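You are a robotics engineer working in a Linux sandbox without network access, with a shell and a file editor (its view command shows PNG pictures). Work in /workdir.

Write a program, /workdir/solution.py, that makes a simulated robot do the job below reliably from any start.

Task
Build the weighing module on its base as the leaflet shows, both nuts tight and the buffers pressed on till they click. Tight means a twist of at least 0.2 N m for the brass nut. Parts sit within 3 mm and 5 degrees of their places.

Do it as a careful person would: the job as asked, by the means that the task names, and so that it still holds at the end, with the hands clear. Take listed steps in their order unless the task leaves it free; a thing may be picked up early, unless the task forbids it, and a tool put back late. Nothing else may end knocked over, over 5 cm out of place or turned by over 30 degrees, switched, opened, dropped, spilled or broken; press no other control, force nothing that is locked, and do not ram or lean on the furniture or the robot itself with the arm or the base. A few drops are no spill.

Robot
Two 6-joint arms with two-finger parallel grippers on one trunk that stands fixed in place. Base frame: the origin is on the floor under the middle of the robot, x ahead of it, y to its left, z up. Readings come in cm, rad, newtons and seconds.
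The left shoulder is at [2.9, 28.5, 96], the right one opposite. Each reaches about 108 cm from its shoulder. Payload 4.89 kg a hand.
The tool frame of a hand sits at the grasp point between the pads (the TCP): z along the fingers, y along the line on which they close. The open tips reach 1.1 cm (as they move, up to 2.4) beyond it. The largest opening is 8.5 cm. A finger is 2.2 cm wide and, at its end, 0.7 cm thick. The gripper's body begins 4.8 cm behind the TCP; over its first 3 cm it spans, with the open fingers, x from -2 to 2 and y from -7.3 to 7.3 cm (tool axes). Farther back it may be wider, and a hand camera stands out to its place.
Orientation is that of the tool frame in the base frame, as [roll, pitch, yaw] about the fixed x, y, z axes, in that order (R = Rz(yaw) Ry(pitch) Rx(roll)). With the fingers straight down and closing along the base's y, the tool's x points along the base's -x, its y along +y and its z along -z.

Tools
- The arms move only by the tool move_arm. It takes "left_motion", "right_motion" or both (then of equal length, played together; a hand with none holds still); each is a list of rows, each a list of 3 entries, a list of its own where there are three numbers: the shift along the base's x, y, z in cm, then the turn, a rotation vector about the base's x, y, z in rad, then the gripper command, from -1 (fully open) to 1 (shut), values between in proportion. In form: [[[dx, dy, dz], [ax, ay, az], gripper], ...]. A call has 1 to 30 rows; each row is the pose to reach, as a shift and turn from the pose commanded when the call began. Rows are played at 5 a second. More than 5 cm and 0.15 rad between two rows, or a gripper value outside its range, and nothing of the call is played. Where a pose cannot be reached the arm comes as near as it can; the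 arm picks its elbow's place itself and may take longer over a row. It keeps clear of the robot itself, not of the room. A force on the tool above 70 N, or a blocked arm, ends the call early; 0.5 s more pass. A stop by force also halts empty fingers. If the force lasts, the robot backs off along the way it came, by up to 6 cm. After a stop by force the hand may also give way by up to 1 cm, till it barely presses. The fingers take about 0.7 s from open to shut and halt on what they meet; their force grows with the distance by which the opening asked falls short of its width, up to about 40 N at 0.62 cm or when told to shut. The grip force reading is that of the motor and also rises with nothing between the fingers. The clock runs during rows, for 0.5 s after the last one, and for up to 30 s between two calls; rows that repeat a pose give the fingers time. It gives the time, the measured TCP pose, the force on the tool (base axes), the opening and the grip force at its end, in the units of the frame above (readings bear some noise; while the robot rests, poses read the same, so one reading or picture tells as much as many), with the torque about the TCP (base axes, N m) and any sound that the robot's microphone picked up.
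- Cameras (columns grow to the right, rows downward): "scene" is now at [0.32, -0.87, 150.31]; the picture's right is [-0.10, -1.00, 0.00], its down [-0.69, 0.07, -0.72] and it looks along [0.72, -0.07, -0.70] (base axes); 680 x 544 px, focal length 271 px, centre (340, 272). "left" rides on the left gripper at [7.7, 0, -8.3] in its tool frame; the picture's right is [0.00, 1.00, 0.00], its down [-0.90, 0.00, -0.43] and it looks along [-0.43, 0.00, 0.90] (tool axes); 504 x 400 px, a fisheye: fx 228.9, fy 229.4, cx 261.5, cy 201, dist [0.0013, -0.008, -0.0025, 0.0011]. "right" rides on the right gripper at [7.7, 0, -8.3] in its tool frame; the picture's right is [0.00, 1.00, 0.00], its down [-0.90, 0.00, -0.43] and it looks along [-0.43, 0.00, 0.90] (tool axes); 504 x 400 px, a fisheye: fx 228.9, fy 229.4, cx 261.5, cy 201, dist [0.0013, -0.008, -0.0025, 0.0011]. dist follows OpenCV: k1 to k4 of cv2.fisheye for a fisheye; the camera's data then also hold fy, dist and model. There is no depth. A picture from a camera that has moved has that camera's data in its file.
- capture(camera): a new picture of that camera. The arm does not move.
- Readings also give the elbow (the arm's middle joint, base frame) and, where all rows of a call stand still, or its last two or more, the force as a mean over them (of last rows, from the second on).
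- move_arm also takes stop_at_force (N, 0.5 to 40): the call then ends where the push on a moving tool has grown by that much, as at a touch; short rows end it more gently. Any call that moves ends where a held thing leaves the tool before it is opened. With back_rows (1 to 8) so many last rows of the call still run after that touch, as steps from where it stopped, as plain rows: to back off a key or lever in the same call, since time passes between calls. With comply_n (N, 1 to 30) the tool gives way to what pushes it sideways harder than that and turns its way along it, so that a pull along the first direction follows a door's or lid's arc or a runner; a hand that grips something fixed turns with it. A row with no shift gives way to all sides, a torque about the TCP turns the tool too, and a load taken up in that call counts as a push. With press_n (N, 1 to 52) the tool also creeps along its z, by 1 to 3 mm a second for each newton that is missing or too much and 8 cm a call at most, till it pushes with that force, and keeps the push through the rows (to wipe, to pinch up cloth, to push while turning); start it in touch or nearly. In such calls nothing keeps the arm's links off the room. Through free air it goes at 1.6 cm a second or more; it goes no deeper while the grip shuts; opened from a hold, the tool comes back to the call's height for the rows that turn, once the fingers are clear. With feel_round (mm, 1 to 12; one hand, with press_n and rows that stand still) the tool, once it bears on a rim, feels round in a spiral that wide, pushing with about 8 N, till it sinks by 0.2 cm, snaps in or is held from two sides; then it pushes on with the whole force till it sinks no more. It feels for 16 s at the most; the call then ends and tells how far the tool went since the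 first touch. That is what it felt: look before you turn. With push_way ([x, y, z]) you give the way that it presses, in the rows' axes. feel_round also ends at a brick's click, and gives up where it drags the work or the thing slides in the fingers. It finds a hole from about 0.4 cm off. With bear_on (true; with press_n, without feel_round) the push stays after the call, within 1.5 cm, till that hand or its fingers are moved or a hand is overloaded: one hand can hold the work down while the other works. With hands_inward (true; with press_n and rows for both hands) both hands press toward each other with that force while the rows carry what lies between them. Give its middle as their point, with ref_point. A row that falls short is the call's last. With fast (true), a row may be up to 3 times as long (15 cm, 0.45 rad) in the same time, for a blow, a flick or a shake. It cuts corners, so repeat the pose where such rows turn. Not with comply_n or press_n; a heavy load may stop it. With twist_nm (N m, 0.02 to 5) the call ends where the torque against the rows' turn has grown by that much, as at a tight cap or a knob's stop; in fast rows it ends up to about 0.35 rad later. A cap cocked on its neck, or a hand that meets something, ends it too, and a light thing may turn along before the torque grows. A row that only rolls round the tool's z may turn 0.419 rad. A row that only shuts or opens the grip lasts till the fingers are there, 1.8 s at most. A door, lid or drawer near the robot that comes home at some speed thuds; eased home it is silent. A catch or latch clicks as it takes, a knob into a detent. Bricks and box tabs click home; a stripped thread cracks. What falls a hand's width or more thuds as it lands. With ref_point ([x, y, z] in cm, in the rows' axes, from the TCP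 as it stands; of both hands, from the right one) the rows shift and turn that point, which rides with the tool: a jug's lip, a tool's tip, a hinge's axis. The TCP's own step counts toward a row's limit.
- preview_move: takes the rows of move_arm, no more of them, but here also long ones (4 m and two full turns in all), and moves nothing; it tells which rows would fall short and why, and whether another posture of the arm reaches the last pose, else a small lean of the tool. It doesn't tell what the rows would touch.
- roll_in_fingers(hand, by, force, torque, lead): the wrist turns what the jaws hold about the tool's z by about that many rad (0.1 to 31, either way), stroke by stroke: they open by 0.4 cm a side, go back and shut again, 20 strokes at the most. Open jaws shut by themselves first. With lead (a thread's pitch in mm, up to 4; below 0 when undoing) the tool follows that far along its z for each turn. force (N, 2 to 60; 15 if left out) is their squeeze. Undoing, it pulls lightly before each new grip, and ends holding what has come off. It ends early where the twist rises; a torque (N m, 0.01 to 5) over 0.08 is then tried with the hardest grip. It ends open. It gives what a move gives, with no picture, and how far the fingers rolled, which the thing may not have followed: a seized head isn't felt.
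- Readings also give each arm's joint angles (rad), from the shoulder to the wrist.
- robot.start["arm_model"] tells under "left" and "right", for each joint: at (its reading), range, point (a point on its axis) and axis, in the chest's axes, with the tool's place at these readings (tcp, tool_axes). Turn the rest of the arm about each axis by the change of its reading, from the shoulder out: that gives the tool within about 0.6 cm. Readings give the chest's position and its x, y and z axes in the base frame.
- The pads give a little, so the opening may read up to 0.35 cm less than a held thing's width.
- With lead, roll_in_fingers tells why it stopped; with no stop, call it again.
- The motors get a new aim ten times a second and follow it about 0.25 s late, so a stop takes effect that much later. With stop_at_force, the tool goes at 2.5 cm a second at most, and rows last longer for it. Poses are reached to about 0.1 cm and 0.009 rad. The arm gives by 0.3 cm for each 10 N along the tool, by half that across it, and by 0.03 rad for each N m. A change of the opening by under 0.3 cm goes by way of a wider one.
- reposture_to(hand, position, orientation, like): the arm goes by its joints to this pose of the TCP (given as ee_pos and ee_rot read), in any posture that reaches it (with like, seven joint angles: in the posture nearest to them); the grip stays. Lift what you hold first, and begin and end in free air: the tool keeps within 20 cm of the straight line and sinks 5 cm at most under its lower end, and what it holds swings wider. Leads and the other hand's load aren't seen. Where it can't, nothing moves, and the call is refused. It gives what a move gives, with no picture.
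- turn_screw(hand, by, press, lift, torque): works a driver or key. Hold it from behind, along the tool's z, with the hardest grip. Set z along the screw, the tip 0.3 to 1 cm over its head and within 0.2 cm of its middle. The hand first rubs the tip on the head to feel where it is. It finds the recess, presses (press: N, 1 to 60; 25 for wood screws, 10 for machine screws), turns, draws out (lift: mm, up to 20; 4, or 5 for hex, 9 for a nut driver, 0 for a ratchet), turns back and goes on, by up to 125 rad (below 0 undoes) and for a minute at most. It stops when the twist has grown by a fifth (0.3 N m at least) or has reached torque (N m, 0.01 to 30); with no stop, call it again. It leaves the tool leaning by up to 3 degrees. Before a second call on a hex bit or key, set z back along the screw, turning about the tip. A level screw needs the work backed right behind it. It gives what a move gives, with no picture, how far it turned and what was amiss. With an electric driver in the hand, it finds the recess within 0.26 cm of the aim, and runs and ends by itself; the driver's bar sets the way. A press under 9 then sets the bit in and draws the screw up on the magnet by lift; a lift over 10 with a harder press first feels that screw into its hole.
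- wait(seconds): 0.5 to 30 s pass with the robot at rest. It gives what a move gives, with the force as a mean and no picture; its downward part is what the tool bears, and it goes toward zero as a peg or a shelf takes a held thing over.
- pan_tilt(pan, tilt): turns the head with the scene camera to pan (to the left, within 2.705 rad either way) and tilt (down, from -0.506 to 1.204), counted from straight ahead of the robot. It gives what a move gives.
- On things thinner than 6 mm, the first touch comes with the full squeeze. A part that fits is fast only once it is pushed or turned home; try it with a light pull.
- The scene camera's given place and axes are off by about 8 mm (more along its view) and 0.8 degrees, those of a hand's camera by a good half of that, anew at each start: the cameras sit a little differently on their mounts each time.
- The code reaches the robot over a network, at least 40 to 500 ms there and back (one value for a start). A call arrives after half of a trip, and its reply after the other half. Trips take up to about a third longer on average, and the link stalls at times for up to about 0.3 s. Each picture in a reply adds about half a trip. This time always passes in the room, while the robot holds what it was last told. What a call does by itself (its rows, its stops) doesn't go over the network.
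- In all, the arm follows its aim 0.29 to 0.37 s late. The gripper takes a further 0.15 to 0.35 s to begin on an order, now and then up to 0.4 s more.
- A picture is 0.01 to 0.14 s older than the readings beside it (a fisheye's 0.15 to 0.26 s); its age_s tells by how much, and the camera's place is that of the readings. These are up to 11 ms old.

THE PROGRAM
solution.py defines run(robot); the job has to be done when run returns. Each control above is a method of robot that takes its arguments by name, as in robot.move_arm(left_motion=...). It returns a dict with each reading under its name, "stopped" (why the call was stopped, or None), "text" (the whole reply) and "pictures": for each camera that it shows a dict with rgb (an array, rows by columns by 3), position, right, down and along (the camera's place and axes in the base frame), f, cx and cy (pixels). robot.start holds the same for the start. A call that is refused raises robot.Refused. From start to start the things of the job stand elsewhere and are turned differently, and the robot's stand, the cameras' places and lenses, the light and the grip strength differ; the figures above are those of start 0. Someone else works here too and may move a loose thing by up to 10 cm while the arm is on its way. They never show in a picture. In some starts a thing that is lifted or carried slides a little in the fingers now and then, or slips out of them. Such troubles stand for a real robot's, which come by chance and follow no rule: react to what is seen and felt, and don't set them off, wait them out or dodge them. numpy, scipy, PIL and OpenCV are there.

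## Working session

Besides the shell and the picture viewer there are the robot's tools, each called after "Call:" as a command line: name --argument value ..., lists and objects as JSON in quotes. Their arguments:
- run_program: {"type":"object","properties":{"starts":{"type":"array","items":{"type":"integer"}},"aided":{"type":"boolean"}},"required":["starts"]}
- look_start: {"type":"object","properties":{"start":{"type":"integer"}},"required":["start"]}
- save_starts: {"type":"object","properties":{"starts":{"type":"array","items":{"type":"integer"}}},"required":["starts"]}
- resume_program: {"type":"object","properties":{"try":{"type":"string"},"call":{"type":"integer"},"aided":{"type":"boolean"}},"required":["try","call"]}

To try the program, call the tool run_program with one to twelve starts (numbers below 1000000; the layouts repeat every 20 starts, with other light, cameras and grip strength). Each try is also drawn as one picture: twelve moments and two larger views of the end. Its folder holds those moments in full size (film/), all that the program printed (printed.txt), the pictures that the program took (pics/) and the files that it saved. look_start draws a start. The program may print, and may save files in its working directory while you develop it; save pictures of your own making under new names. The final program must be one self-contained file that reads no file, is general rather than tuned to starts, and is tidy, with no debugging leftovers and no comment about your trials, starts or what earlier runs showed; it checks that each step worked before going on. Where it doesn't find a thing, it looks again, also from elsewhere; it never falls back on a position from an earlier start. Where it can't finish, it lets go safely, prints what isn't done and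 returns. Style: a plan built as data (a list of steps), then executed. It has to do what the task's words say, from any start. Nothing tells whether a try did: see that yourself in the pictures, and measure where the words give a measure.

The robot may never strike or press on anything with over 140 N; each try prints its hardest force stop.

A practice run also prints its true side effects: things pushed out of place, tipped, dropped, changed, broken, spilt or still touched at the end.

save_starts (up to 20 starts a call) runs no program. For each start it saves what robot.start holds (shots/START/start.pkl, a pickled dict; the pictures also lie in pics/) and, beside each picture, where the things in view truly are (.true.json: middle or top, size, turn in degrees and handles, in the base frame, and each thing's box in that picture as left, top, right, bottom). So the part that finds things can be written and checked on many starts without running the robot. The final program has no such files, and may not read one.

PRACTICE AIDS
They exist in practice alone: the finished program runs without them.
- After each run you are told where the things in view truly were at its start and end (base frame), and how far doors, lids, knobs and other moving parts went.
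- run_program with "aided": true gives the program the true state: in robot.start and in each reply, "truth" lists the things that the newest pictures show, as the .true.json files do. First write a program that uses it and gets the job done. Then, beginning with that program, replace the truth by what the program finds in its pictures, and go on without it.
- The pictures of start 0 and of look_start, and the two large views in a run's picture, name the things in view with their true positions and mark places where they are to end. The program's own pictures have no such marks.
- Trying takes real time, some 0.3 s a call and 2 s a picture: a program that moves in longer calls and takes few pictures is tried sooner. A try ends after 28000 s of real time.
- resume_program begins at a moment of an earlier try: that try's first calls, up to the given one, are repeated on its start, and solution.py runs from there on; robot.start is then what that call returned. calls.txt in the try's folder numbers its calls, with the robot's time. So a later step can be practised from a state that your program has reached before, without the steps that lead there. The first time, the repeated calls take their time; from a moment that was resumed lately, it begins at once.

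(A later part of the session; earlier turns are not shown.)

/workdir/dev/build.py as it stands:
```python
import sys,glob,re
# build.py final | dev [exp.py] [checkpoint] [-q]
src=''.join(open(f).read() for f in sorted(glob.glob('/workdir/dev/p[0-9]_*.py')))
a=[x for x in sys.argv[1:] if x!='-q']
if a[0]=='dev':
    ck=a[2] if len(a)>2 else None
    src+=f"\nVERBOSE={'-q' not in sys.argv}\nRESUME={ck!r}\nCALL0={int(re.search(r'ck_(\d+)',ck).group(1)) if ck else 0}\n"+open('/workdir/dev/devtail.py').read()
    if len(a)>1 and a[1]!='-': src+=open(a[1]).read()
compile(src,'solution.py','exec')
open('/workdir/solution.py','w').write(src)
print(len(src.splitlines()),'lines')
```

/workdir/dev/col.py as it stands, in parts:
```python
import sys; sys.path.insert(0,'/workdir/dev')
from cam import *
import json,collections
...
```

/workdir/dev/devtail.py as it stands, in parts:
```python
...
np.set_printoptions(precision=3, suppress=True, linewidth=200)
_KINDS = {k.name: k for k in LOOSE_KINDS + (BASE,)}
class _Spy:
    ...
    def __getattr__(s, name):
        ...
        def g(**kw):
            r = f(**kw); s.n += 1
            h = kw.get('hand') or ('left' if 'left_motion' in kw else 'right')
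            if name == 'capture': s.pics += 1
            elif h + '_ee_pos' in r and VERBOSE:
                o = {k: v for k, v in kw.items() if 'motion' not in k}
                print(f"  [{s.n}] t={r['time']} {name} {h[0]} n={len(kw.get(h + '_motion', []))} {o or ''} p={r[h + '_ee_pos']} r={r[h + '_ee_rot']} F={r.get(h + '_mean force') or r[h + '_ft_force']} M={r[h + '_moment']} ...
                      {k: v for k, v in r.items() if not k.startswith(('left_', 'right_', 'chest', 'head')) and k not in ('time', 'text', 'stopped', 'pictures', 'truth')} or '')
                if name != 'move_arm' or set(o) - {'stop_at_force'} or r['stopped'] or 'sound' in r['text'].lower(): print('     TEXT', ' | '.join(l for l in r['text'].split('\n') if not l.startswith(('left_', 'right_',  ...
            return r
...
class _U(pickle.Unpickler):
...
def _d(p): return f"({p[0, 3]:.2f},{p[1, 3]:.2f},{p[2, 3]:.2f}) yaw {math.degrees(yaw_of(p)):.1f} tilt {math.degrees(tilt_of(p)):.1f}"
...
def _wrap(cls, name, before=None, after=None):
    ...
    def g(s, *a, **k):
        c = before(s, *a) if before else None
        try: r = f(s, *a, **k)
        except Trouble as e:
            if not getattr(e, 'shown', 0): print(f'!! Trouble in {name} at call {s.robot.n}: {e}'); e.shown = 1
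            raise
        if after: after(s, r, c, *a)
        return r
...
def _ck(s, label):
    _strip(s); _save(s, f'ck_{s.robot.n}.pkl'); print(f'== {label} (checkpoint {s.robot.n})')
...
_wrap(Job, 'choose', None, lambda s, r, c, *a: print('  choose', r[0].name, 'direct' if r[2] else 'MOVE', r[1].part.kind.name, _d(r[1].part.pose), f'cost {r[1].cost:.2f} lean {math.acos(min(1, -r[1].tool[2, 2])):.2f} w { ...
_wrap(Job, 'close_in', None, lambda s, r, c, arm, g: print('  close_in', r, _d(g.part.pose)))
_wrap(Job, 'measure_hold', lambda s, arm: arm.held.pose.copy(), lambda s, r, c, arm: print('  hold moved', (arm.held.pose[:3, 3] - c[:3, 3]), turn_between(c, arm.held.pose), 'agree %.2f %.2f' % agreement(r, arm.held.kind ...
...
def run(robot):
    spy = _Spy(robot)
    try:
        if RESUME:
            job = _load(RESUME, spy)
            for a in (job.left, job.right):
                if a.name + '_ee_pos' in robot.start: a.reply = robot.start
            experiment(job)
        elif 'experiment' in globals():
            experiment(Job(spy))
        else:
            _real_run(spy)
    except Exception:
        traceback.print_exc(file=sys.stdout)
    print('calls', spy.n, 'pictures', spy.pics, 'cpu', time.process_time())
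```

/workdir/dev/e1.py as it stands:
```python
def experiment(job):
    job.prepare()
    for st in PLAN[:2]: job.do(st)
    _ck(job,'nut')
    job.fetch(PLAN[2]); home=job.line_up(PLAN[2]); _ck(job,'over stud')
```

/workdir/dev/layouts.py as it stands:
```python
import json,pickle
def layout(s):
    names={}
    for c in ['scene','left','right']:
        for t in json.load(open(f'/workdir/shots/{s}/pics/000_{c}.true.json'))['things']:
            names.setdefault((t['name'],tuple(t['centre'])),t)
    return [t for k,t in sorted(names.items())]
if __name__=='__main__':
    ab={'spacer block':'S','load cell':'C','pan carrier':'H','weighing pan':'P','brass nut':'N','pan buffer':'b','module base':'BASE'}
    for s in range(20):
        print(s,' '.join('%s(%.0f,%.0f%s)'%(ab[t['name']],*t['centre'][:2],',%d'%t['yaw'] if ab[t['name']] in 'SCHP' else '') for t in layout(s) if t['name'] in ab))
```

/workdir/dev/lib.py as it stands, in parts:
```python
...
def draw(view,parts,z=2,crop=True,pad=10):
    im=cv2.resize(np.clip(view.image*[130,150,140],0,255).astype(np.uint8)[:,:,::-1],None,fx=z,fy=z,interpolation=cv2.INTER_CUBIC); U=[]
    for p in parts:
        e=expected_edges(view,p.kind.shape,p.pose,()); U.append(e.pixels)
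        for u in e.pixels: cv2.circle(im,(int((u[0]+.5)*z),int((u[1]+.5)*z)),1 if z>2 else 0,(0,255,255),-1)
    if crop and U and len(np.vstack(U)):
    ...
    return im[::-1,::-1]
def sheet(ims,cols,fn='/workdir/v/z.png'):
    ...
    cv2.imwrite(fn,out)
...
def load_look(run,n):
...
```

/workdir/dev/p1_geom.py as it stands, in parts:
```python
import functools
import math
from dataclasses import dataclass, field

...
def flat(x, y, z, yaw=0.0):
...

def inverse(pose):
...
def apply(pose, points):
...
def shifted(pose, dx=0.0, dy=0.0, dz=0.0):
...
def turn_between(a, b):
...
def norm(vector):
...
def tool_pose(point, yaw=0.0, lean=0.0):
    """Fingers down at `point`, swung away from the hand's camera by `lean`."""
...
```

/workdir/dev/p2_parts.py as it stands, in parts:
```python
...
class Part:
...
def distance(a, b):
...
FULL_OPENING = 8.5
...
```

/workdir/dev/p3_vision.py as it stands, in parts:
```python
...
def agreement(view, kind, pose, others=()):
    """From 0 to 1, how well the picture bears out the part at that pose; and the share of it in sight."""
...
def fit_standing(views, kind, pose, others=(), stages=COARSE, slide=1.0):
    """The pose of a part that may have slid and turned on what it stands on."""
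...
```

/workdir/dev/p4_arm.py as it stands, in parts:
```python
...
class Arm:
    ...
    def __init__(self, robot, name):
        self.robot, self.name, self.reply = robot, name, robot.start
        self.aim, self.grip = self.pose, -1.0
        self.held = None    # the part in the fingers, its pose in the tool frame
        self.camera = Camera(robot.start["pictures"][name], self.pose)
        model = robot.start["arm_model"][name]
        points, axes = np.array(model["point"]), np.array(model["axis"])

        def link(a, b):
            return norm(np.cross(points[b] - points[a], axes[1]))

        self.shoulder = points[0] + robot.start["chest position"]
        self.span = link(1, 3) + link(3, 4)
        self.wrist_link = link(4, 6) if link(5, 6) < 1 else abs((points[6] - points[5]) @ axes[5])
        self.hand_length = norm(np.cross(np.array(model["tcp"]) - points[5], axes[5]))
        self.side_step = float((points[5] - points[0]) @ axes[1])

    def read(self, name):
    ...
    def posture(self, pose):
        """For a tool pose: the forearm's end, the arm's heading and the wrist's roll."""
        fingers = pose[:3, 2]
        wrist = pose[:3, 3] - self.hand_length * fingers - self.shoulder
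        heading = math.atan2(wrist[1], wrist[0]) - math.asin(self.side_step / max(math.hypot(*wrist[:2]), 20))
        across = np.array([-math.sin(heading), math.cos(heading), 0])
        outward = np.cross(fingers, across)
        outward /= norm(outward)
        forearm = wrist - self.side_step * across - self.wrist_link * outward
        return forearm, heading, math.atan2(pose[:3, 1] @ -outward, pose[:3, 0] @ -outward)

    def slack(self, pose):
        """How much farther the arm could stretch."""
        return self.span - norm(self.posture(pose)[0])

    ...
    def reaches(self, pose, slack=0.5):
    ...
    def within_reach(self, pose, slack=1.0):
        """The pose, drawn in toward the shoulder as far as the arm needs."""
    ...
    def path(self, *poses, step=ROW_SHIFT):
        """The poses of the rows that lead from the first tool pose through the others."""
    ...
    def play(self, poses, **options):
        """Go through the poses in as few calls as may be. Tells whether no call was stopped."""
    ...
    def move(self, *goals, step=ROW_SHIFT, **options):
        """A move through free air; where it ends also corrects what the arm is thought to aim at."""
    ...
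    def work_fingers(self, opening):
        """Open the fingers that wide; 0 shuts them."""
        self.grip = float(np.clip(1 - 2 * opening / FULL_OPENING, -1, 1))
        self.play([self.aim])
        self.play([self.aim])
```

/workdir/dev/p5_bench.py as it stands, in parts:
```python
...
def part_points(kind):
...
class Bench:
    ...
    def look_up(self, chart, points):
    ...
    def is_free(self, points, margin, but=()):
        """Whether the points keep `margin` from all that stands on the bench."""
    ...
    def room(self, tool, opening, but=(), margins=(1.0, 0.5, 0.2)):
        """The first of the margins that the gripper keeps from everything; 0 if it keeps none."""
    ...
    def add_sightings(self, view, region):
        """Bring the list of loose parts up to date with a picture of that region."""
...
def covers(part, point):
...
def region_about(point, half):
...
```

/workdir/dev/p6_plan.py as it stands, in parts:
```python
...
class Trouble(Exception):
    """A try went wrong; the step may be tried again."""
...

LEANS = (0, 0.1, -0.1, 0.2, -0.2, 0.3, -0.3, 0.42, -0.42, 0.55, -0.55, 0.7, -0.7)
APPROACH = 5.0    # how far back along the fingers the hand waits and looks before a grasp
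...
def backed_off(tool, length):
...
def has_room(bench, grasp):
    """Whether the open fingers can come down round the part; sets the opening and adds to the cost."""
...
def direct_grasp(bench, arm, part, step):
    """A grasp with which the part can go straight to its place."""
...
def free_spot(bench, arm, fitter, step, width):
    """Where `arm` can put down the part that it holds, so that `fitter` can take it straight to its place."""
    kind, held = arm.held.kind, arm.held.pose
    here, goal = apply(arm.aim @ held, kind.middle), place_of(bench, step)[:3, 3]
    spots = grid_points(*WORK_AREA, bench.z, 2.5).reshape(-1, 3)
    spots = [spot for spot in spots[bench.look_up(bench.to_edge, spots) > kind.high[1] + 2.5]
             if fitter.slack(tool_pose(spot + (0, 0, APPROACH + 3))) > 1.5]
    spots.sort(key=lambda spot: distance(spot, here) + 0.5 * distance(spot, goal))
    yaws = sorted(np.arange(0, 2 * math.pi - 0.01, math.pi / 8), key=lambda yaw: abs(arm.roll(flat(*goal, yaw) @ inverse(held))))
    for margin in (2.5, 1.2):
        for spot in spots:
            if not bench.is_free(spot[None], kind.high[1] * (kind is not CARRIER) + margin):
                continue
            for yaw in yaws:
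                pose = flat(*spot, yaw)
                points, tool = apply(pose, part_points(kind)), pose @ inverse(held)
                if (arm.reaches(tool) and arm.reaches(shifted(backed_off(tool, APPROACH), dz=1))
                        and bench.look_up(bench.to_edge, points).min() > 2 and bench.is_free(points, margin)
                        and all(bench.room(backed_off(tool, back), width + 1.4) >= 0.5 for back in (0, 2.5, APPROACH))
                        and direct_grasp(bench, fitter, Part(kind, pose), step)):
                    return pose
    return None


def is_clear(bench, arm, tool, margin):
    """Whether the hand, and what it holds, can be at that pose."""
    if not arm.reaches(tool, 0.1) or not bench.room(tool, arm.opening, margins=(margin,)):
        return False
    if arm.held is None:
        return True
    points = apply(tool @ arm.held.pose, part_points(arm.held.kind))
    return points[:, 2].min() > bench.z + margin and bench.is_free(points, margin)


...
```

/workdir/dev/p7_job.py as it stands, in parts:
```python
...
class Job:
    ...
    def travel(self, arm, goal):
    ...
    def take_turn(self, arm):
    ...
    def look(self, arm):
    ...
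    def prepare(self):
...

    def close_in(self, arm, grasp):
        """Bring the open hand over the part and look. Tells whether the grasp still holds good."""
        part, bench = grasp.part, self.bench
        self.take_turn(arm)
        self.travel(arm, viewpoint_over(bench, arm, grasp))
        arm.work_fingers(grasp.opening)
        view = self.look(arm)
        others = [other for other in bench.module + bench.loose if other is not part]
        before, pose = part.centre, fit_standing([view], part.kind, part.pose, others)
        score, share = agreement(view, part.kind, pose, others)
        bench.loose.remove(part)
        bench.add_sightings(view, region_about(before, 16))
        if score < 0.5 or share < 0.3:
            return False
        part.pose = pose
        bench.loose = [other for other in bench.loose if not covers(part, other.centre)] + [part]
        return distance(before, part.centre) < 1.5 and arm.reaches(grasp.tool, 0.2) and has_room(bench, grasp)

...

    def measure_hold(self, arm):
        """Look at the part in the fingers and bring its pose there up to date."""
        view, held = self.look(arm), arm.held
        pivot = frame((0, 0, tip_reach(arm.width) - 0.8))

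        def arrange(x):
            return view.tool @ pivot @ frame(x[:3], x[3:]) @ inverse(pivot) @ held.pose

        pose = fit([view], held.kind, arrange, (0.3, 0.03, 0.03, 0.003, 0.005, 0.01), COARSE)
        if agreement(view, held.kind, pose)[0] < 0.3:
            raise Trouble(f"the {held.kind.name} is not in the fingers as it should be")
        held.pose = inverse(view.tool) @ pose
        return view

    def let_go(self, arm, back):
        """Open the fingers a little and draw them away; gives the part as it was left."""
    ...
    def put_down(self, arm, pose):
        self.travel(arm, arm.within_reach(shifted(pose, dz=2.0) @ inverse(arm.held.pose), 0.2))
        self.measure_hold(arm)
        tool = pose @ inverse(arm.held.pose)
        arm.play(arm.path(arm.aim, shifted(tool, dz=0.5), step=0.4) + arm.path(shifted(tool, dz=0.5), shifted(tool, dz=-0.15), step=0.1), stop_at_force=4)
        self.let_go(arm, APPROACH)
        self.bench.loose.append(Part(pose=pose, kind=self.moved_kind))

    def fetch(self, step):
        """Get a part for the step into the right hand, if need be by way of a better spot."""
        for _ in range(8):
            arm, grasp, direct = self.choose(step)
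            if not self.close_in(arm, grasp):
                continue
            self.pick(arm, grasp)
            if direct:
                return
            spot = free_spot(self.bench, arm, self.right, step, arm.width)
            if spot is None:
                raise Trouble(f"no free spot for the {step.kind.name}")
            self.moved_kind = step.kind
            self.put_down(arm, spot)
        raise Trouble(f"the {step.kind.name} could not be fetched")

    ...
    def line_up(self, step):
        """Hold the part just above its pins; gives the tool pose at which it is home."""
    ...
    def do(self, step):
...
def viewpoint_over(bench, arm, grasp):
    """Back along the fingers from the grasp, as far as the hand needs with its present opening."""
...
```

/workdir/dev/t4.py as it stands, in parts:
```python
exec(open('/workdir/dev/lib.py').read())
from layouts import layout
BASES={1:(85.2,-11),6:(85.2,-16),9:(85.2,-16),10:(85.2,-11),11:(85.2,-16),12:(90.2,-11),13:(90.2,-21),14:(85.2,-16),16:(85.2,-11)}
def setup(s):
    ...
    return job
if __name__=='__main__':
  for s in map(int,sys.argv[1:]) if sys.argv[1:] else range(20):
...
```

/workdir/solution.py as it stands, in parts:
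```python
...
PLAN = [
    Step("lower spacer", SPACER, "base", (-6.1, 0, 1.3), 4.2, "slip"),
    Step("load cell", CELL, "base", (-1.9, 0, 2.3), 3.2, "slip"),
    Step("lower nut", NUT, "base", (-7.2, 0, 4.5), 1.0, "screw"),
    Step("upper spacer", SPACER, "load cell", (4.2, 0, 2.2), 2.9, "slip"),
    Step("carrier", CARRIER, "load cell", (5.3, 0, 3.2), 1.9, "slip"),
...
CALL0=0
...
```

```bash
cat /tmp/bash_jobs.1000/8284bf858e81/stdout /tmp/bash_jobs.1000/8284bf858e81/stderr; kill -- -$(cat /tmp/bash_jobs.1000/8284bf858e81/pid); cd /workdir/dev; timeout 100 python -u -m cProfile -s cumtime t4.py 0 2>&1 | head -40
```

```text
0 blo0.0 cel0.0 nut0.0 blo0.3 [l0.1 w1.6>80,8] car0.0 nut0.0 buf0.0 buf0.0 buf0.0 [l0.2 w1.78>83,3] buf0.0 pan0.0 2s
         2574789 function calls (2558589 primitive calls) in 2.486 seconds

   Ordered by: cumulative time

   ncalls  tottime  percall  cumtime  percall filename:lineno(function)
    394/1    0.010    0.000    2.489    2.489 {built-in method builtins.exec}
        1    0.001    0.001    2.489    2.489 t4.py:1(<module>)
       56    0.004    0.000    1.754    0.031 __init__.py:1(<module>)
       27    0.012    0.000    1.633    0.060 p6_plan.py:79(best_grasp)
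       23    0.001    0.000    1.513    0.066 p6_plan.py:112(direct_grasp)
       13    0.000    0.000    1.503    0.116 p7_job.py:105(choose)
    13371    0.169    0.000    0.826    0.000 p4_arm.py:38(posture)
    471/7    0.003    0.000    0.629    0.090 <frozen importlib._bootstrap>:1349(_find_and_load)
    470/7    0.003    0.000    0.629    0.090 <frozen importlib._bootstrap>:1304(_find_and_load_unlocked)
    449/8    0.002    0.000    0.627    0.078 <frozen importlib._bootstrap>:911(_load_unlocked)
    364/7    0.001    0.000    0.626    0.089 <frozen importlib._bootstrap_external>:1017(exec_module)
  1106/15    0.003    0.000    0.623    0.042 <frozen importlib._bootstrap>:480(_call_with_frames_removed)
        1    0.000    0.000    0.616    0.616 p1_geom.py:1(<module>)
     8556    0.008    0.000    0.593    0.000 p4_arm.py:56(reaches)
    454/7    0.001    0.000    0.564    0.081 {built-in method builtins.__import__}
    13379    0.164    0.000    0.554    0.000 numeric.py:1556(cross)
   338/87    0.001    0.000    0.383    0.004 <frozen importlib._bootstrap>:1398(_handle_fromlist)
      477    0.003    0.000    0.375    0.001 p5_bench.py:90(room)
      919    0.114    0.000    0.357    0.000 p5_bench.py:75(is_free)
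    40137    0.088    0.000    0.356    0.000 numeric.py:1482(moveaxis)
     8989    0.001    0.000    0.337    0.000 {built-in method builtins.min}
      111    0.000    0.000    0.336    0.003 p6_plan.py:69(has_room)
      580    0.001    0.000    0.335    0.001 p6_plan.py:72(<genexpr>)
    64/27    0.000    0.000    0.335    0.012 <frozen importlib._bootstrap_external>:1323(exec_module)
    64/27    0.012    0.000    0.335    0.012 {built-in method _imp.exec_dynamic}
     5435    0.025    0.000    0.312    0.000 p6_plan.py:58(ways_to_hold)
    31983    0.067    0.000    0.296    0.000 p1_geom.py:14(frame)
        2    0.003    0.001    0.278    0.139 p6_plan.py:117(free_spot)
    80274    0.139    0.000    0.229    0.000 numeric.py:1420(normalize_axis_tuple)
        1    0.000    0.000    0.212    0.212 _kdtree.py:1(<module>)
     3445    0.002    0.000    0.203    0.000 p4_arm.py:53(roll)
        2    0.000    0.000    0.185    0.093 _base.py:1(<module>)
        1    0.000    0.000    0.179    0.179 _sputils.py:1(<module>)
        1    0.000    0.000    0.178    0.178 _util.py:1(<module>)
```

```bash
cd /workdir/dev; python - <<'E'
s=open('p4_arm.py').read()
a=s.index("        fingers = pose[:3, 2]\n"); b=s.index("    def slack(")
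s=s[:a]+'''        fx, fy, fz = fingers = pose[:3, 2]
        wrist = pose[:3, 3] - self.hand_length * fingers - self.shoulder
        heading = math.atan2(wrist[1], wrist[0]) - math.asin(self.side_step / max(math.hypot(*wrist[:2]), 20))
        c, s = math.cos(heading), math.sin(heading)
        outward = np.array([-fz * c, -fz * s, fx * c + fy * s]) / math.hypot(fz, fx * c + fy * s)
        forearm = wrist - self.side_step * np.array([-s, c, 0]) - self.wrist_link * outward
        return forearm, heading, math.atan2(pose[:3, 1] @ -outward, pose[:3, 0] @ -outward)

'''+s[b:]
open('p4_arm.py','w').write(s)
s=open('p6_plan.py').read()
s=s.replace("LEANS = (0, 0.1, -0.1, 0.2, -0.2, 0.3, -0.3, 0.42, -0.42, 0.55, -0.55, 0.7, -0.7)","LEANS = [0] + [side * lean for lean in (0.05, 0.1, 0.2, 0.3, 0.42, 0.55, 0.7) for side in (1, -1)]")
a=s.index("    for margin in (2.5, 1.2):\n"); b=s.index("def is_clear")
s=s[:a]+'''
    def has_space(pose, margin):
        points, tool = apply(pose, part_points(kind)), pose @ inverse(held)
        return (arm.reaches(tool) and arm.reaches(shifted(backed_off(tool, APPROACH), dz=1))
                and bench.look_up(bench.to_edge, points).min() > 2 and bench.is_free(points, margin)
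                and all(bench.room(backed_off(tool, back), width + 1.4) >= 0.5 for back in (0, 2.5, APPROACH)))

    for margin in (2.5, 1.2):
        poses = (flat(*spot, yaw) for spot in spots if bench.is_free(spot[None], min(kind.high[1], 1.5) + margin) for yaw in yaws)
        for pose in itertools.islice((pose for pose in poses if has_space(pose, margin)), 60):
            if direct_grasp(bench, fitter, Part(kind, pose), step):
                return pose
    return None


'''+s[b:]
open('p6_plan.py','w').write(s)
s=open('p1_geom.py').read()
s=s.replace("import functools\n","import functools\nimport itertools\n")
open('p1_geom.py','w').write(s)
E
timeout 300 python -u t4.py; python - <<'E'
exec(open('/workdir/dev/t4.py').read().split("if __name__")[0].replace("from layouts","sys.path.insert(0,'/workdir/dev')\nfrom layouts"))
j=setup(12)
for z in (0,1.8):
  for l in (0,0.03,0.05,0.07,0.1): print(z,l,j.right.slack(tool_pose((90.2,-3.8,74+4.5+0.35+2.3+z),0.42,l)))
E
```

```text
0 blo0.0 cel0.0 nut0.0 blo0.3 [l0.0 w1.6>80,8] car0.0 nut0.0 buf0.0 buf0.0 buf0.0 [l0.2 w1.78>83,3] buf0.0 pan0.0 1s
1 blo0.0 cel0.0 nut0.0 blo0.0 car0.4 [r0.1 w2.65>96,-44] nut0.0 buf0.0 buf0.0 buf0.0 buf0.0 pan0.0 2s
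2 blo0.0 cel0.0 nut0.0 blo0.0 car0.1 [r0.2 w2.65>86,-27] nut0.0 buf0.0 buf0.0 buf0.0 buf0.0 pan0.0 1s
3 blo0.0 cel0.0 nut0.0 [l0.0 w3.0>73,3] blo0.0 car0.0 [r0.1 w2.65>93,-32] nut0.0 buf0.0 buf0.0 buf0.0 [r0.5 w1.78>96,-30] buf0.0 pan0.0 2s
4 blo0.0 cel0.0 nut0.0 blo0.4 [l0.0 w3.0>80,8] car0.0 nut0.0 buf0.0 buf0.0 buf0.0 buf0.0 pan0.0 1s
5 blo0.0 cel0.0 nut0.0 blo0.3 car0.4 nut0.0 buf0.0 buf0.0 buf0.0 buf0.0 pan0.0 0s
6 blo0.0 cel0.0 nut0.0 blo0.0 car0.1 nut0.0 buf0.0 buf0.0 buf0.0 buf0.1 pan0.0 1s
7 blo0.0 cel0.0 nut0.0 blo0.0 car0.2 [r0.2 w2.65>86,-27] nut0.0 buf0.0 buf0.0 buf0.0 buf0.0 pan0.0 1s
8 blo0.0 cel0.0 nut0.0 blo0.0 car0.2 nut0.0 buf0.0 buf0.0 buf0.2 buf0.3 pan0.0 1s
9 blo0.0 cel0.0 nut0.0 [l0.0 w3.0>80,8] blo0.0 car0.1 nut0.0 buf0.0 buf0.0 buf0.0 buf0.0 pan0.0 1s
10 blo0.4 cel0.0 nut0.0 [l0.0 w3.0>80,8] blo0.0 car0.4 nut0.0 buf0.0 buf0.0 buf0.0 buf0.0 pan0.0 1s
11 blo0.2 cel0.0 nut0.0 blo0.4 car0.0 nut0.0 buf0.0 buf0.0 buf0.0 buf0.0 pan0.0 1s
12 blo0.1 cel0.0 nut0.0 blo0.2 [l0.2 w3.0>83,6] car0.0 nut0.0 buf0.0 buf0.0 buf0.2 [r0.4 w1.78>96,-30] buf0.0 pan0.0 2s
13 blo0.0 cel0.0 nut0.0 blo0.0 car0.2 nut0.0 buf0.0 buf0.1 buf0.0 [r0.4 w1.78>96,-37] buf0.0 pan0.0 1s
14 blo0.0 cel0.0 nut0.0 blo0.0 car0.3 nut0.0 buf0.0 buf0.0 buf0.0 buf0.0 pan0.0 1s
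15 blo0.0 cel0.0 nut0.0 [r0.6 w3.0>83,6] blo0.0 car0.4 nut0.0 buf0.0 buf0.0 buf0.0 buf0.0 pan0.0 1s
16 blo0.0 cel0.0 nut0.0 blo0.4 car0.3 nut0.0 buf0.0 buf0.0 buf0.0 buf0.0 pan0.0 1s
17 blo0.2 cel0.0 nut0.0 blo0.2 [l0.4 w3.0>80,8] car0.0 nut0.0 buf0.0 buf0.0 buf0.0 buf0.0 pan0.0 1s
18 blo0.3 cel0.0 nut0.0 [l0.3 w3.0>83,6] blo0.0 [l0.0 w3.0>80,8] car0.0 nut0.0 buf0.0 buf0.0 buf0.0 buf0.0 pan0.0 1s
19 blo0.0 cel0.0 nut0.0 blo0.0 car0.3 [r0.3 w2.65>93,-27] nut0.0 buf0.0 buf0.0 buf0.0 buf0.0 pan0.0 1s
0 0 -0.31078621871876067
0 0.03 0.4485815834150628
0 0.05 0.9506654814308746
0 0.07 1.4491136962831206
0 0.1 2.189384246169652
1.8 0 -0.5356608314533275
1.8 0.03 0.22841185558694121
1.8 0.05 0.7339576083057437
1.8 0.07 1.2361317808143752
1.8 0.1 1.9824934711940898
```

```bash
cd /workdir/dev; python build.py dev e1.py
```

```text
1399 lines
```

Call:
run_program --starts '[7]'

```text
start 7: the program ran to its end; ended at 115 s after 47 calls; force stops 0; side effects: none; picture: runs/005_start7/film.png
truly, at the start (base frame, cm): spacer block middle [70.0, -30.5, 74.5], turned 149.0 degrees; load cell middle [74.5, 6.7, 76.5], turned 94.0 degrees; spacer block middle [68.7, -12.4, 74.5], turned 1.0 degrees; pan carrier middle [91.2, 9.5, 74.9], turned -82.0 degrees; weighing pan middle [86.8, -41.1, 75.0], turned 95.0 degrees; brass nut middle [96.1, -8.0, 74.8], turned 147.0 degrees; brass nut middle [66.7, -41.1, 74.8], turned 168.0 degrees; pan buffer middle [68.0, -25.2, 75.5], turned -111.0 degrees; pan buffer middle [69.2, -17.3, 75.5], turned -173.0 degrees; pan buffer middle [90.2, -24.4, 75.5], turned 154.0 degrees; pan buffer middle [77.2, -43.3, 75.5], turned -11.0 degrees; module base middle [85.2, -11.0, 76.7], turned -90.0 degrees; white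 plug middle [70.1, -65.0, 74.7], turned -90.0 degrees; yellow plug middle [66.2, -70.0, 74.7], turned -90.0 degrees
truly, at the end (base frame, cm): spacer block middle [75.2, -33.9, 74.5], turned 149.0 degrees; load cell middle [74.5, 6.7, 76.5], turned 94.0 degrees; spacer block middle [68.7, -12.4, 74.5], turned 1.0 degrees; pan carrier middle [91.2, 9.5, 74.9], turned -82.0 degrees; weighing pan middle [86.8, -41.1, 75.0], turned 95.0 degrees; brass nut middle [96.1, -8.0, 74.8], turned 147.0 degrees; brass nut middle [66.7, -41.1, 74.8], turned 168.0 degrees; pan buffer middle [68.0, -25.2, 75.5], turned -111.0 degrees; pan buffer middle [69.2, -17.3, 75.5], turned -173.0 degrees; pan buffer middle [90.2, -24.4, 75.5], turned 154.0 degrees; module base middle [85.2, -11.0, 76.7], turned -90.0 degrees; white plug middle [70.1, -65.0, 74.7], turned -90.0 degrees; yellow plug middle [66.2, -70.0, 74.7], turned -90.0 degrees; red plug middle [74.0, -70.0, 74.7], turned -90.0 degrees
 turn about the tool's z of": [2.443, -3.491]}
  [41] t=103.6 move_arm r n=3  p=[69.97, -30.45, 81.47] r=[3.138, -0.004, 2.592] F=[0.34, 0.02, -0.23] M=[0.0, 0.02, -0.05] w=4.81 g=0.1  {"right joints allow a turn about the tool's z of": [2.443, -3.491]}
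  [42] t=107.7 move_arm r n=16 {'stop_at_force': 8} p=[70.03, -30.56, 76.44] r=[-3.136, 0.0, 2.592] F=[0.22, -0.28, -0.06] M=[0.0, 0.0, -0.01] w=4.81 g=0.1  {"right joints allow a turn about the tool's z of": [2.443, -3.491]}
  [43] t=109.7 move_arm r n=1  p=[70.03, -30.56, 76.44] r=[-3.136, 0.0, 2.592] F=[0.15, 0.1, 0.12] M=[0.04, 0.01, 0.0] w=0.0 g=33.5  {"right joints allow a turn about the tool's z of": [2.443, -3.491]}
  [44] t=110.7 move_arm r n=1  p=[70.03, -30.56, 76.44] r=[-3.136, 0.0, 2.592] F=[0.07, 0.03, -0.24] M=[0.0, 0.01, -0.01] w=0.0 g=33.3  {"right joints allow a turn about the tool's z of": [2.443, -3.491]}
  [45] t=112.5 move_arm r n=1  p=[70.03, -30.56, 76.45] r=[-3.136, 0.0, 2.592] F=[-0.16, 0.02, -0.02] M=[-0.01, 0.04, -0.03] w=4.82 g=0.0  {"right joints allow a turn about the tool's z of": [2.443, -3.491]}
  [46] t=113.5 move_arm r n=1  p=[70.03, -30.56, 76.45] r=[-3.136, 0.0, 2.592] F=[-0.02, 0.15, -0.02] M=[-0.02, 0.0, 0.02] w=4.82 g=0.0  {"right joints allow a turn about the tool's z of": [2.443, -3.491]}
  [47] t=115.1 move_arm r n=4  p=[70.0, -30.46, 81.55] r=[-3.136, 0.0, 2.592] F=[-0.32, -0.05, 0.42] M=[-0.01, 0.0, -0.01] w=4.82 g=0.1  {"right joints allow a turn about the tool's z of": [2.443, -3.491]}
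!! Trouble in pick at call 47: the fingers did not close on the spacer block
Traceback (most recent call last):
  File "solution.py", line 1389, in run
    experiment(Job(spy))
    ~~~~~~~~~~^^^^^^^^^^
  File "solution.py", line 1397, in experiment
    for st in PLAN[:2]: job.do(st)
                        ~~~~~~^^^^
  File "solution.py", line 1353, in g
    try: r = f(s, *a, **k)
             ~^^^^^^^^^^^^
  File "solution.py", line 1290, in do
    self.fetch(step)
    ~~~~~~~~~~^^^^^^
  File "solution.py", line 1353, in g
    try: r = f(s, *a, **k)
             ~^^^^^^^^^^^^
  File "solution.py", line 1233, in fetch
    self.pick(arm, grasp)
    ~~~~~~~~~^^^^^^^^^^^^
  File "solution.py", line 1353, in g
    try: r = f(s, *a, **k)
             ~^^^^^^^^^^^^
  File "solution.py", line 1191, in pick
    raise Trouble(f"the fingers did not close on the {grasp.part.kind.name}")
<run_path>.Trouble: the fingers did not close on the spacer block
calls 47 pictures 16 cpu 17.956379127
```

```bash
cd /workdir; cut -c1-230 runs/005_start7/printed.txt | sed 's/{"right joints.*//; s/{"left joints.*//' | head -60; ls runs/005_start7 | tr '\n' ' '
```

```text
  [1] t=2.4 move_arm r n=8  p=[51.92, -46.09, 100.04] r=[3.141, 0.0, 3.142] F=[0.11, -0.15, 0.03] M=[0.01, 0.04, 0.04] w=8.51 g=0.0  
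  [2] t=6.0 move_arm l n=14  p=[80.18, 0.09, 98.61] r=[3.142, 0.0, 3.141] F=[0.12, -0.14, -0.35] M=[0.05, 0.02, 0.02] w=8.55 g=0.1  
  [3] look left for look_from
  [4] t=9.2 move_arm l n=11  p=[80.22, 19.0, 98.49] r=[3.142, 0.0, 3.141] F=[0.16, 0.19, -0.09] M=[0.01, -0.02, 0.02] w=8.55 g=0.2  
  [5] look left for look_from
  [6] t=13.9 move_arm l n=18  p=[52.04, 46.33, 100.06] r=[3.142, 0.0, 3.141] F=[-0.34, 0.43, -0.18] M=[0.05, 0.01, 0.02] w=8.55 g=0.1  
  [7] t=18.5 move_arm r n=19  p=[80.34, -12.6, 98.6] r=[3.141, 0.0, 3.142] F=[0.19, 0.22, -0.01] M=[0.03, 0.0, -0.02] w=8.51 g=0.0  
  [8] look right for look_from
  [9] t=21.7 move_arm r n=11  p=[80.05, -31.89, 98.57] r=[3.141, 0.0, 3.142] F=[-0.05, -0.35, -0.03] M=[0.02, 0.03, 0.01] w=8.51 g=0.1  
  [10] look right for look_from
  [11] t=25.0 move_arm r n=11  p=[80.11, -50.76, 98.56] r=[3.141, 0.0, 3.142] F=[0.23, -0.43, 0.22] M=[0.01, 0.01, 0.0] w=8.51 g=0.0  
  [12] look right for look_from
  loose: cell (74.4,5.4) 95 s0.58; carrier (91.1,10.0) 98 s0.85; block (68.6,-12.0) 1 s0.91; nut (95.9,-7.5) -0 s0.95; buffer (90.0,-24.0) 0 s0.85; buffer (67.9,-24.9) -0 s0.76; buffer (69.1,-16.8) 0 s0.75; pan (86.7,-40.9) 95 s0.
  [13] t=38.8 move_arm r n=23  p=[83.85, -12.64, 87.35] r=[-3.136, 0.0, 0.941] F=[0.21, -0.02, -0.54] M=[0.0, 0.03, 0.05] w=8.51 g=0.1  
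  [14] look right for look_from
  [15] t=42.1 move_arm r n=11  p=[85.6, -13.0, 87.26] r=[-3.141, 0.0, 1.739] F=[0.12, -0.02, 0.13] M=[0.01, 0.0, -0.01] w=8.51 g=0.0  
  [16] look right for look_from
  [17] t=45.2 move_arm r n=10  p=[83.76, -9.45, 87.42] r=[-3.14, 0.351, 2.444] F=[0.0, -0.16, -0.18] M=[0.0, 0.0, 0.0] w=8.51 g=0.0  
  [18] look right for look_from
  [19] t=48.2 move_arm r n=10  p=[87.55, -10.59, 87.35] r=[3.136, -0.004, 3.14] F=[0.29, 0.04, 0.23] M=[0.05, -0.01, 0.01] w=8.51 g=0.1  
  [20] look right for look_from
  [21] t=51.3 move_arm r n=10  p=[83.69, -11.71, 87.35] r=[-3.136, 0.351, -2.442] F=[0.3, 0.1, 0.0] M=[0.04, 0.0, -0.01] w=8.51 g=0.0  
  [22] look right for look_from
  [23] t=54.9 move_arm r n=12  p=[85.09, -8.08, 87.31] r=[3.138, 0.0, -1.543] F=[0.03, -0.22, -0.09] M=[-0.02, -0.02, 0.02] w=8.51 g=0.0  
  [24] look right for look_from
  [25] t=58.1 move_arm r n=11  p=[81.48, -7.29, 86.57] r=[3.142, -0.197, -0.742] F=[-0.08, -0.09, -0.54] M=[-0.01, 0.0, 0.0] w=8.51 g=0.0  
  [26] look right for look_from
  calibrated right [-0.243 -0.178 -0.044] [-0.006 -0.006  0.005] base (85.15,-10.99,73.96) yaw -90.1 tilt 0.0 mount [ 7.701 -0.002 -8.327]
  [27] t=64.7 move_arm r n=26  p=[51.99, -46.28, 99.89] r=[-3.138, 0.002, -3.138] F=[-0.29, -0.22, -0.07] M=[0.05, -0.01, -0.01] w=8.51 g=0.1  
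  [28] t=71.1 move_arm l n=28  p=[82.93, -9.47, 87.6] r=[3.14, 0.201, 1.545] F=[0.2, -0.1, -0.22] M=[0.01, 0.04, -0.01] w=8.55 g=0.1  
  [29] look left for look_from
  [30] t=74.6 move_arm l n=12  p=[84.19, -10.27, 87.5] r=[-3.14, 0.302, 2.541] F=[0.35, -0.06, -0.4] M=[0.02, -0.02, 0.03] w=8.55 g=0.0  
  [31] look left for look_from
  [32] t=78.3 move_arm l n=13  p=[82.58, -9.32, 87.51] r=[3.142, 0.197, -2.644] F=[0.11, -0.09, 0.05] M=[-0.01, 0.02, -0.03] w=8.55 g=0.0  
  [33] look left for look_from
  calibrated left [-0.075 -0.116  0.076] [-0.016 -0.006  0.   ] base (85.15,-10.99,73.96) yaw -90.1 tilt 0.0 mount [ 7.688 -0.013 -8.309]
  loose: cell (74.4,6.6) 94 s0.80; carrier (91.2,9.5) 98 s0.87; block (68.7,-12.4) 1 s0.91; nut (96.1,-8.0) -0 s0.96; buffer (90.1,-24.5) 0 s0.85; buffer (68.0,-25.2) -0 s0.77; buffer (69.2,-17.2) 0 s0.75; pan (86.8,-41.3) 94 s0.6
== lower spacer (checkpoint 33)
  choose right direct spacer block (70.03,-30.51,73.96) yaw 149.0 tilt 0.0 cost 0.08 lean 0.00 w 3.0 open 4.8
  [34] t=92.6 move_arm l n=28  p=[51.97, 46.41, 99.99] r=[3.139, 0.002, 3.142] F=[-0.14, 0.41, 0.06] M=[0.02, 0.02, 0.0] w=8.55 g=0.1  
  [35] t=96.6 move_arm r n=16  p=[70.06, -30.47, 81.45] r=[3.138, -0.004, 2.601] F=[0.4, -0.02, -0.32] M=[0.0, -0.01, -0.03] w=8.51 g=0.0  
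  [36] t=98.2 move_arm r n=1  p=[70.06, -30.47, 81.46] r=[3.138, -0.004, 2.601] F=[-0.11, 0.08, 0.25] M=[-0.02, -0.04, -0.01] w=4.81 g=0.1  
  [37] t=99.2 move_arm r n=1  p=[70.06, -30.47, 81.46] r=[3.138, -0.004, 2.601] F=[0.08, 0.08, -0.04] M=[0.01, 0.01, -0.01] w=4.81 g=0.1  
  [38] look right for close_in
  close_in True (69.99,-30.46,73.96) yaw 148.5 tilt 0.0
  [39] t=101.2 move_arm r n=1  p=[70.06, -30.47, 81.46] r=[3.138, -0.004, 2.601] F=[-0.39, 0.16, 0.02] M=[-0.02, 0.03, -0.02] w=4.81 g=0.1  
  [40] t=102.2 move_arm r n=1  p=[70.06, -30.47, 81.46] r=[3.138, -0.004, 2.601] F=[-0.08, 0.01, 0.18] M=[0.0, 0.02, -0.02] w=4.81 g=0.0  
  [41] t=103.6 move_arm r n=3  p=[69.97, -30.45, 81.47] r=[3.138, -0.004, 2.592] F=[0.34, 0.02, -0.23] M=[0.0, 0.02, -0.05] w=4.81 g=0.1  
  [42] t=107.7 move_arm r n=16 {'stop_at_force': 8} p=[70.03, -30.56, 76.44] r=[-3.136, 0.0, 2.592] F=[0.22, -0.28, -0.06] M=[0.0, 0.0, -0.01] w=4.81 g=0.1  
  [43] t=109.7 move_arm r n=1  p=[70.03, -30.56, 76.44] r=[-3.136, 0.0, 2.592] F=[0.15, 0.1, 0.12] M=[0.04, 0.01, 0.0] w=0.0 g=33.5  
  [44] t=110.7 move_arm r n=1  p=[70.03, -30.56, 76.44] r=[-3.136, 0.0, 2.592] F=[0.07, 0.03, -0.24] M=[0.0, 0.01, -0.01] w=0.0 g=33.3  
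  [45] t=112.5 move_arm r n=1  p=[70.03, -30.56, 76.45] r=[-3.136, 0.0, 2.592] F=[-0.16, 0.02, -0.02] M=[-0.01, 0.04, -0.03] w=4.82 g=0.0  
  [46] t=113.5 move_arm r n=1  p=[70.03, -30.56, 76.45] r=[-3.136, 0.0, 2.592] F=[-0.02, 0.15, -0.02] M=[-0.02, 0.0, 0.02] w=4.82 g=0.0  
  [47] t=115.1 move_arm r n=4  p=[70.0, -30.46, 81.55] r=[-3.136, 0.0, 2.592] F=[-0.32, -0.05, 0.42] M=[-0.01, 0.0, -0.01] w=4.82 g=0.1  
!! Trouble in pick at call 47: the fingers did not close on the spacer block
Traceback (most recent call last):
  File "solution.py", line 1389, in run
    experiment(Job(spy))
    ~~~~~~~~~~^^^^^^^^^^
  File "solution.py", line 1397, in experiment
calls.txt ck_33.pkl film film.png look_10.pkl look_12.pkl look_14.pkl look_16.pkl look_18.pkl look_20.pkl look_22.pkl look_24.pkl look_26.pkl look_29.pkl look_3.pkl look_31.pkl look_33.pkl look_38.pkl look_5.pkl look_8.pkl pics printed.txt solution.py 
```

View /workdir/runs/005_start7/film.png

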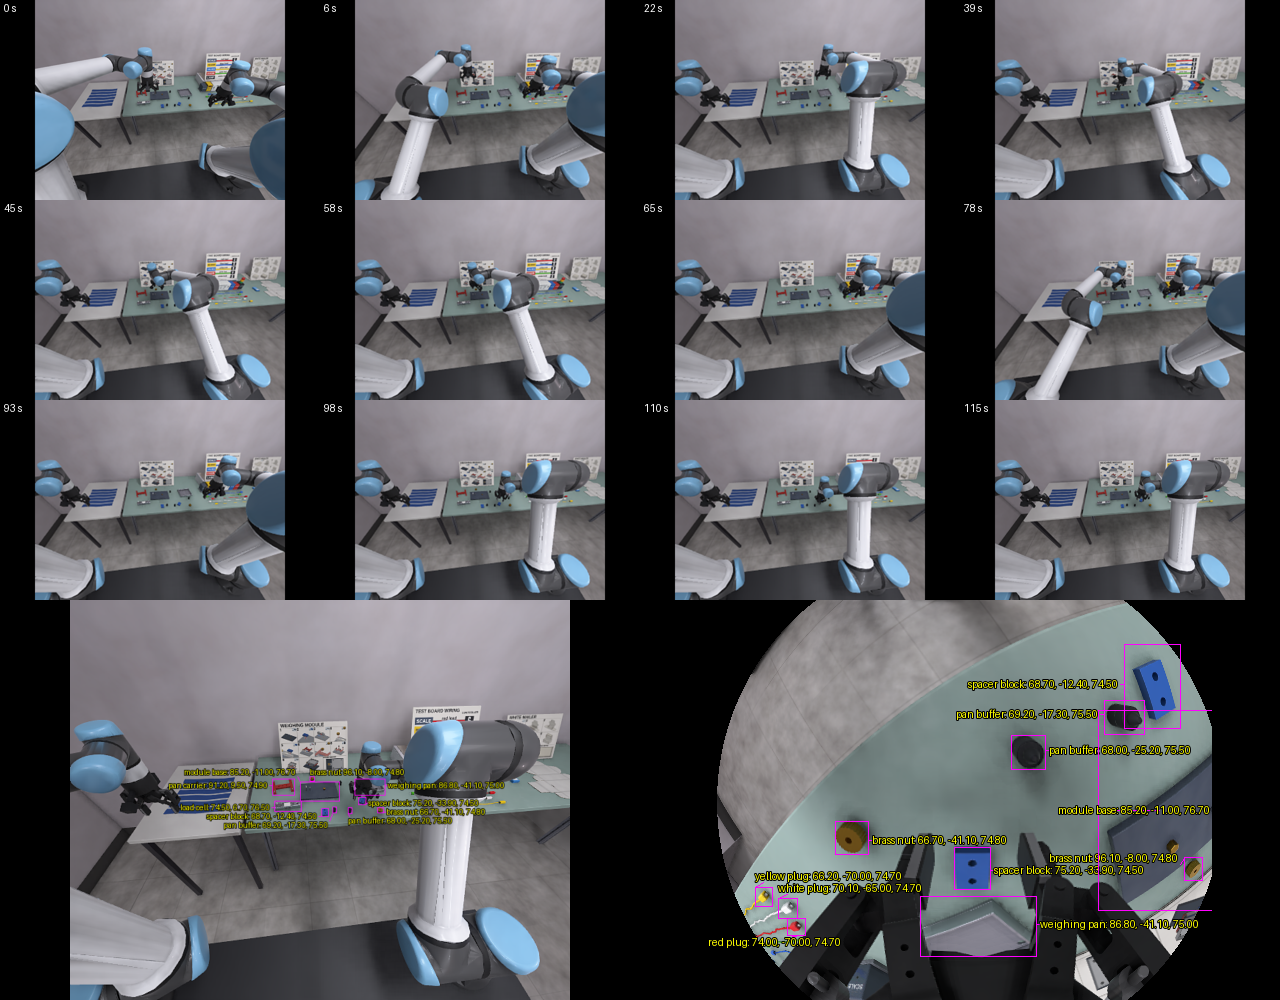

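```bash
cd /workdir/dev; cat > show.py <<'E'
exec(open('/workdir/dev/lib.py').read())
# show.py run zoom cols n1 n2 ...   (whole pictures with the job's idea drawn in)
run,z,cols=int(sys.argv[1]),float(sys.argv[2]),int(sys.argv[3]); ims=[]
for n in sys.argv[4:]:
    raw=n.endswith('r'); n=int(n.rstrip('r'))
    v,job,arm,why=load_look(run,n); parts=job.bench.module+job.bench.loose
    if arm.held: parts=parts+[Part(arm.held.kind,v.tool@arm.held.pose)]
    im=draw(v,[] if raw else parts,z=z,crop=False).copy(); im=im[int(90*z):,int(40*z):int(464*z)].copy()
    cv2.putText(im,str(n),(5,18),0,0.6,(0,0,255),2); ims.append(im)
sheet(ims,cols)
E
python show.py 5 2 1 38
```

```text
(no output)
```

View /workdir/v/z.png

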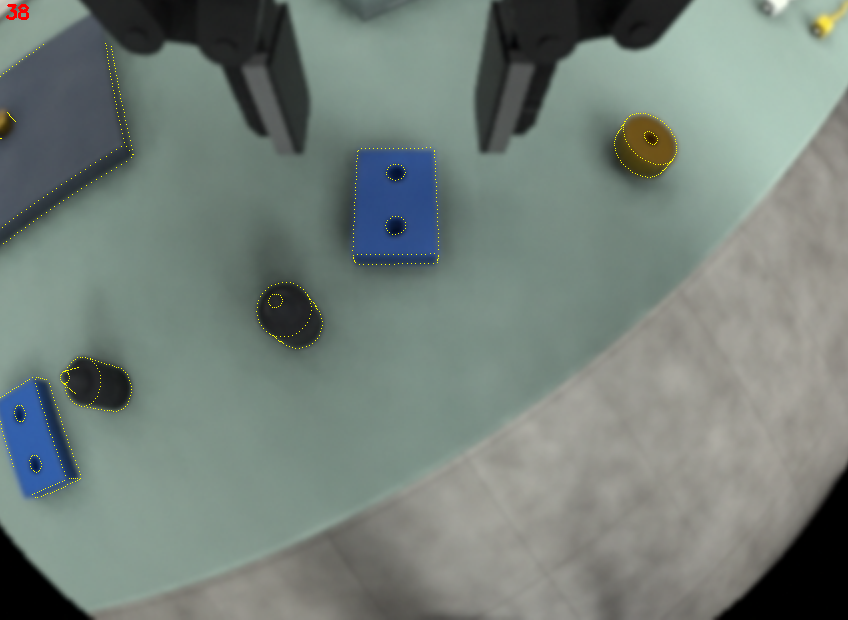

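```bash
cd /workdir/dev; python - <<'E'
s=open('p7_job.py').read()
a=s.index("    def close_in("); b=s.index("    def measure_hold(")
s=s[:a]+'''    def sight(self, arm, part):
        """Look again at a loose part and at what is round it. Tells whether it is still about where it was."""
        bench, view = self.bench, self.look(arm)
        bench.loose.remove(part)
        others = bench.module + bench.loose
        before, pose = part.centre, fit_standing([view], part.kind, part.pose, others)
        score, share = agreement(view, part.kind, pose, others)
        bench.add_sightings(view, region_about(before, 16))
        if score < 0.45 or share < 0.25:
            return False
        part.pose = pose
        bench.loose = [other for other in bench.loose if not covers(part, other.centre)] + [part]
        return distance(before, part.centre) < 1.5

    def close_in(self, arm, grasp):
        """Bring the open hand over the part and look. Tells whether the grasp still holds good."""
        self.take_turn(arm)
        self.travel(arm, viewpoint_over(self.bench, arm, grasp))
        arm.work_fingers(grasp.opening)
        return self.sight(arm, grasp.part) and arm.reaches(grasp.tool, 0.2) and has_room(self.bench, grasp)

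    def pick(self, arm, grasp):
        """Come down round the part, see that it is there, take it and lift it. Tells whether that worked."""
        part, above = grasp.part, backed_off(grasp.tool, APPROACH)
        arm.work_fingers(grasp.opening)
        arm.move(above)
        if arm.move(backed_off(grasp.tool, 3.2), grasp.tool, step=0.4, stop_at_force=8) and self.sight(arm, part):
            off = inverse(arm.pose) @ grasp.tool
            if abs(off[0, 3]) < 0.3 and abs(off[1, 3]) < 0.45 and norm(turn_between(np.eye(4), off)) < 0.12:
                arm.work_fingers(0)
                if -0.45 < arm.opening - grasp.width < 0.15 and arm.opening > 0.03:
                    self.bench.loose.remove(part)
                    arm.held, arm.width = Part(part.kind, shifted(grasp.held, off[0, 3], 0, off[2, 3])), grasp.width
                    if not arm.move(arm.within_reach(shifted(arm.aim, dz=2.0), 0.2), step=0.7):
                        raise Trouble(f"the {part.kind.name} slipped as it was lifted")
                    return True
                arm.work_fingers(max(grasp.opening, arm.opening + 1))
        arm.move(above, step=1.5)
        self.bench.add_sightings(self.look(arm), region_about(part.centre, 16))
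        return False

'''+s[b:]
s=s.replace('''            if not self.close_in(arm, grasp):
                continue
            self.pick(arm, grasp)
''','''            if not (self.close_in(arm, grasp) and self.pick(arm, grasp)):
                continue
''')
s=s.replace('''        self.let_go(arm, APPROACH)
        self.bench.loose.append(Part(pose=pose, kind=self.moved_kind))''','''        self.bench.loose.append(Part(self.let_go(arm, APPROACH).kind, pose))''').replace("            self.moved_kind = step.kind\n","")
open('p7_job.py','w').write(s)
s=open('p4_arm.py').read()
s=s.replace('''        self.grip = float(np.clip(1 - 2 * opening / FULL_OPENING, -1, 1))
        self.play([self.aim])
        self.play([self.aim])
''','''        grip = float(np.clip(1 - 2 * opening / FULL_OPENING, -1, 1))
        if grip != self.grip:
            self.grip = grip
            self.play([self.aim] * 2)
''').replace("        self.held = None    # the part in the fingers, its pose in the tool frame\n","        self.held, self.width = None, 0.0    # the part in the fingers, posed in the tool frame, and its width there\n")
open('p4_arm.py','w').write(s)
s=open('devtail.py').read()
s=s.replace("_KINDS = ","""_say = print
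def print(*a, **k):
    k.pop('file', None)
    if LOGGING:
        with open('log.txt', 'a') as f: _say(*a, file=f, **k)
    if not LOGGING or not str(a[0]).startswith((' ', '==')): _say(*a, **k)
LOGGING = CALL0 is not None
_KINDS = """,1)
s=s.replace("('left_', 'right_', 'chest', 'head')","('left', 'right', 'chest', 'head')").replace("('left_', 'right_', 'chest', 'head', 'time')","('left', 'right', 'chest', 'head', 'time')")
s=s.replace("traceback.print_exc(file=sys.stdout)","print(traceback.format_exc(limit=-3))")
s=s.replace("_wrap(Job, 'close_in', None, lambda s, r, c, arm, g: print('  close_in', r, _d(g.part.pose)))","_wrap(Job, 'sight', None, lambda s, r, c, arm, p: print('  sight', r, _d(p.pose)))\n_wrap(Job, 'pick', None, lambda s, r, c, arm, g: print('  pick', r, arm.opening))")
open('devtail.py','w').write(s)
s=open('lib.py').read().replace("CALL0=0","CALL0=None"); open('lib.py','w').write(s)
E
cat > e1.py <<'E'
def experiment(job):
    if not job.bench.built: job.prepare()
    for st in PLAN[:2]: job.do(st)
    _ck(job,'nut')
    job.fetch(PLAN[2]); home=job.line_up(PLAN[2]); job.home=home; _ck(job,'over stud')
E
python build.py dev e1.py /workdir/runs/005_start7/ck_33.pkl; sed -n 30,36p ../runs/005_start7/calls.txt
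```

```text
1411 lines
30 74.6 s move_arm
31 74.8 s capture
32 78.3 s move_arm
33 78.5 s capture
34 92.6 s move_arm
35 96.6 s move_arm
36 98.2 s move_arm
```

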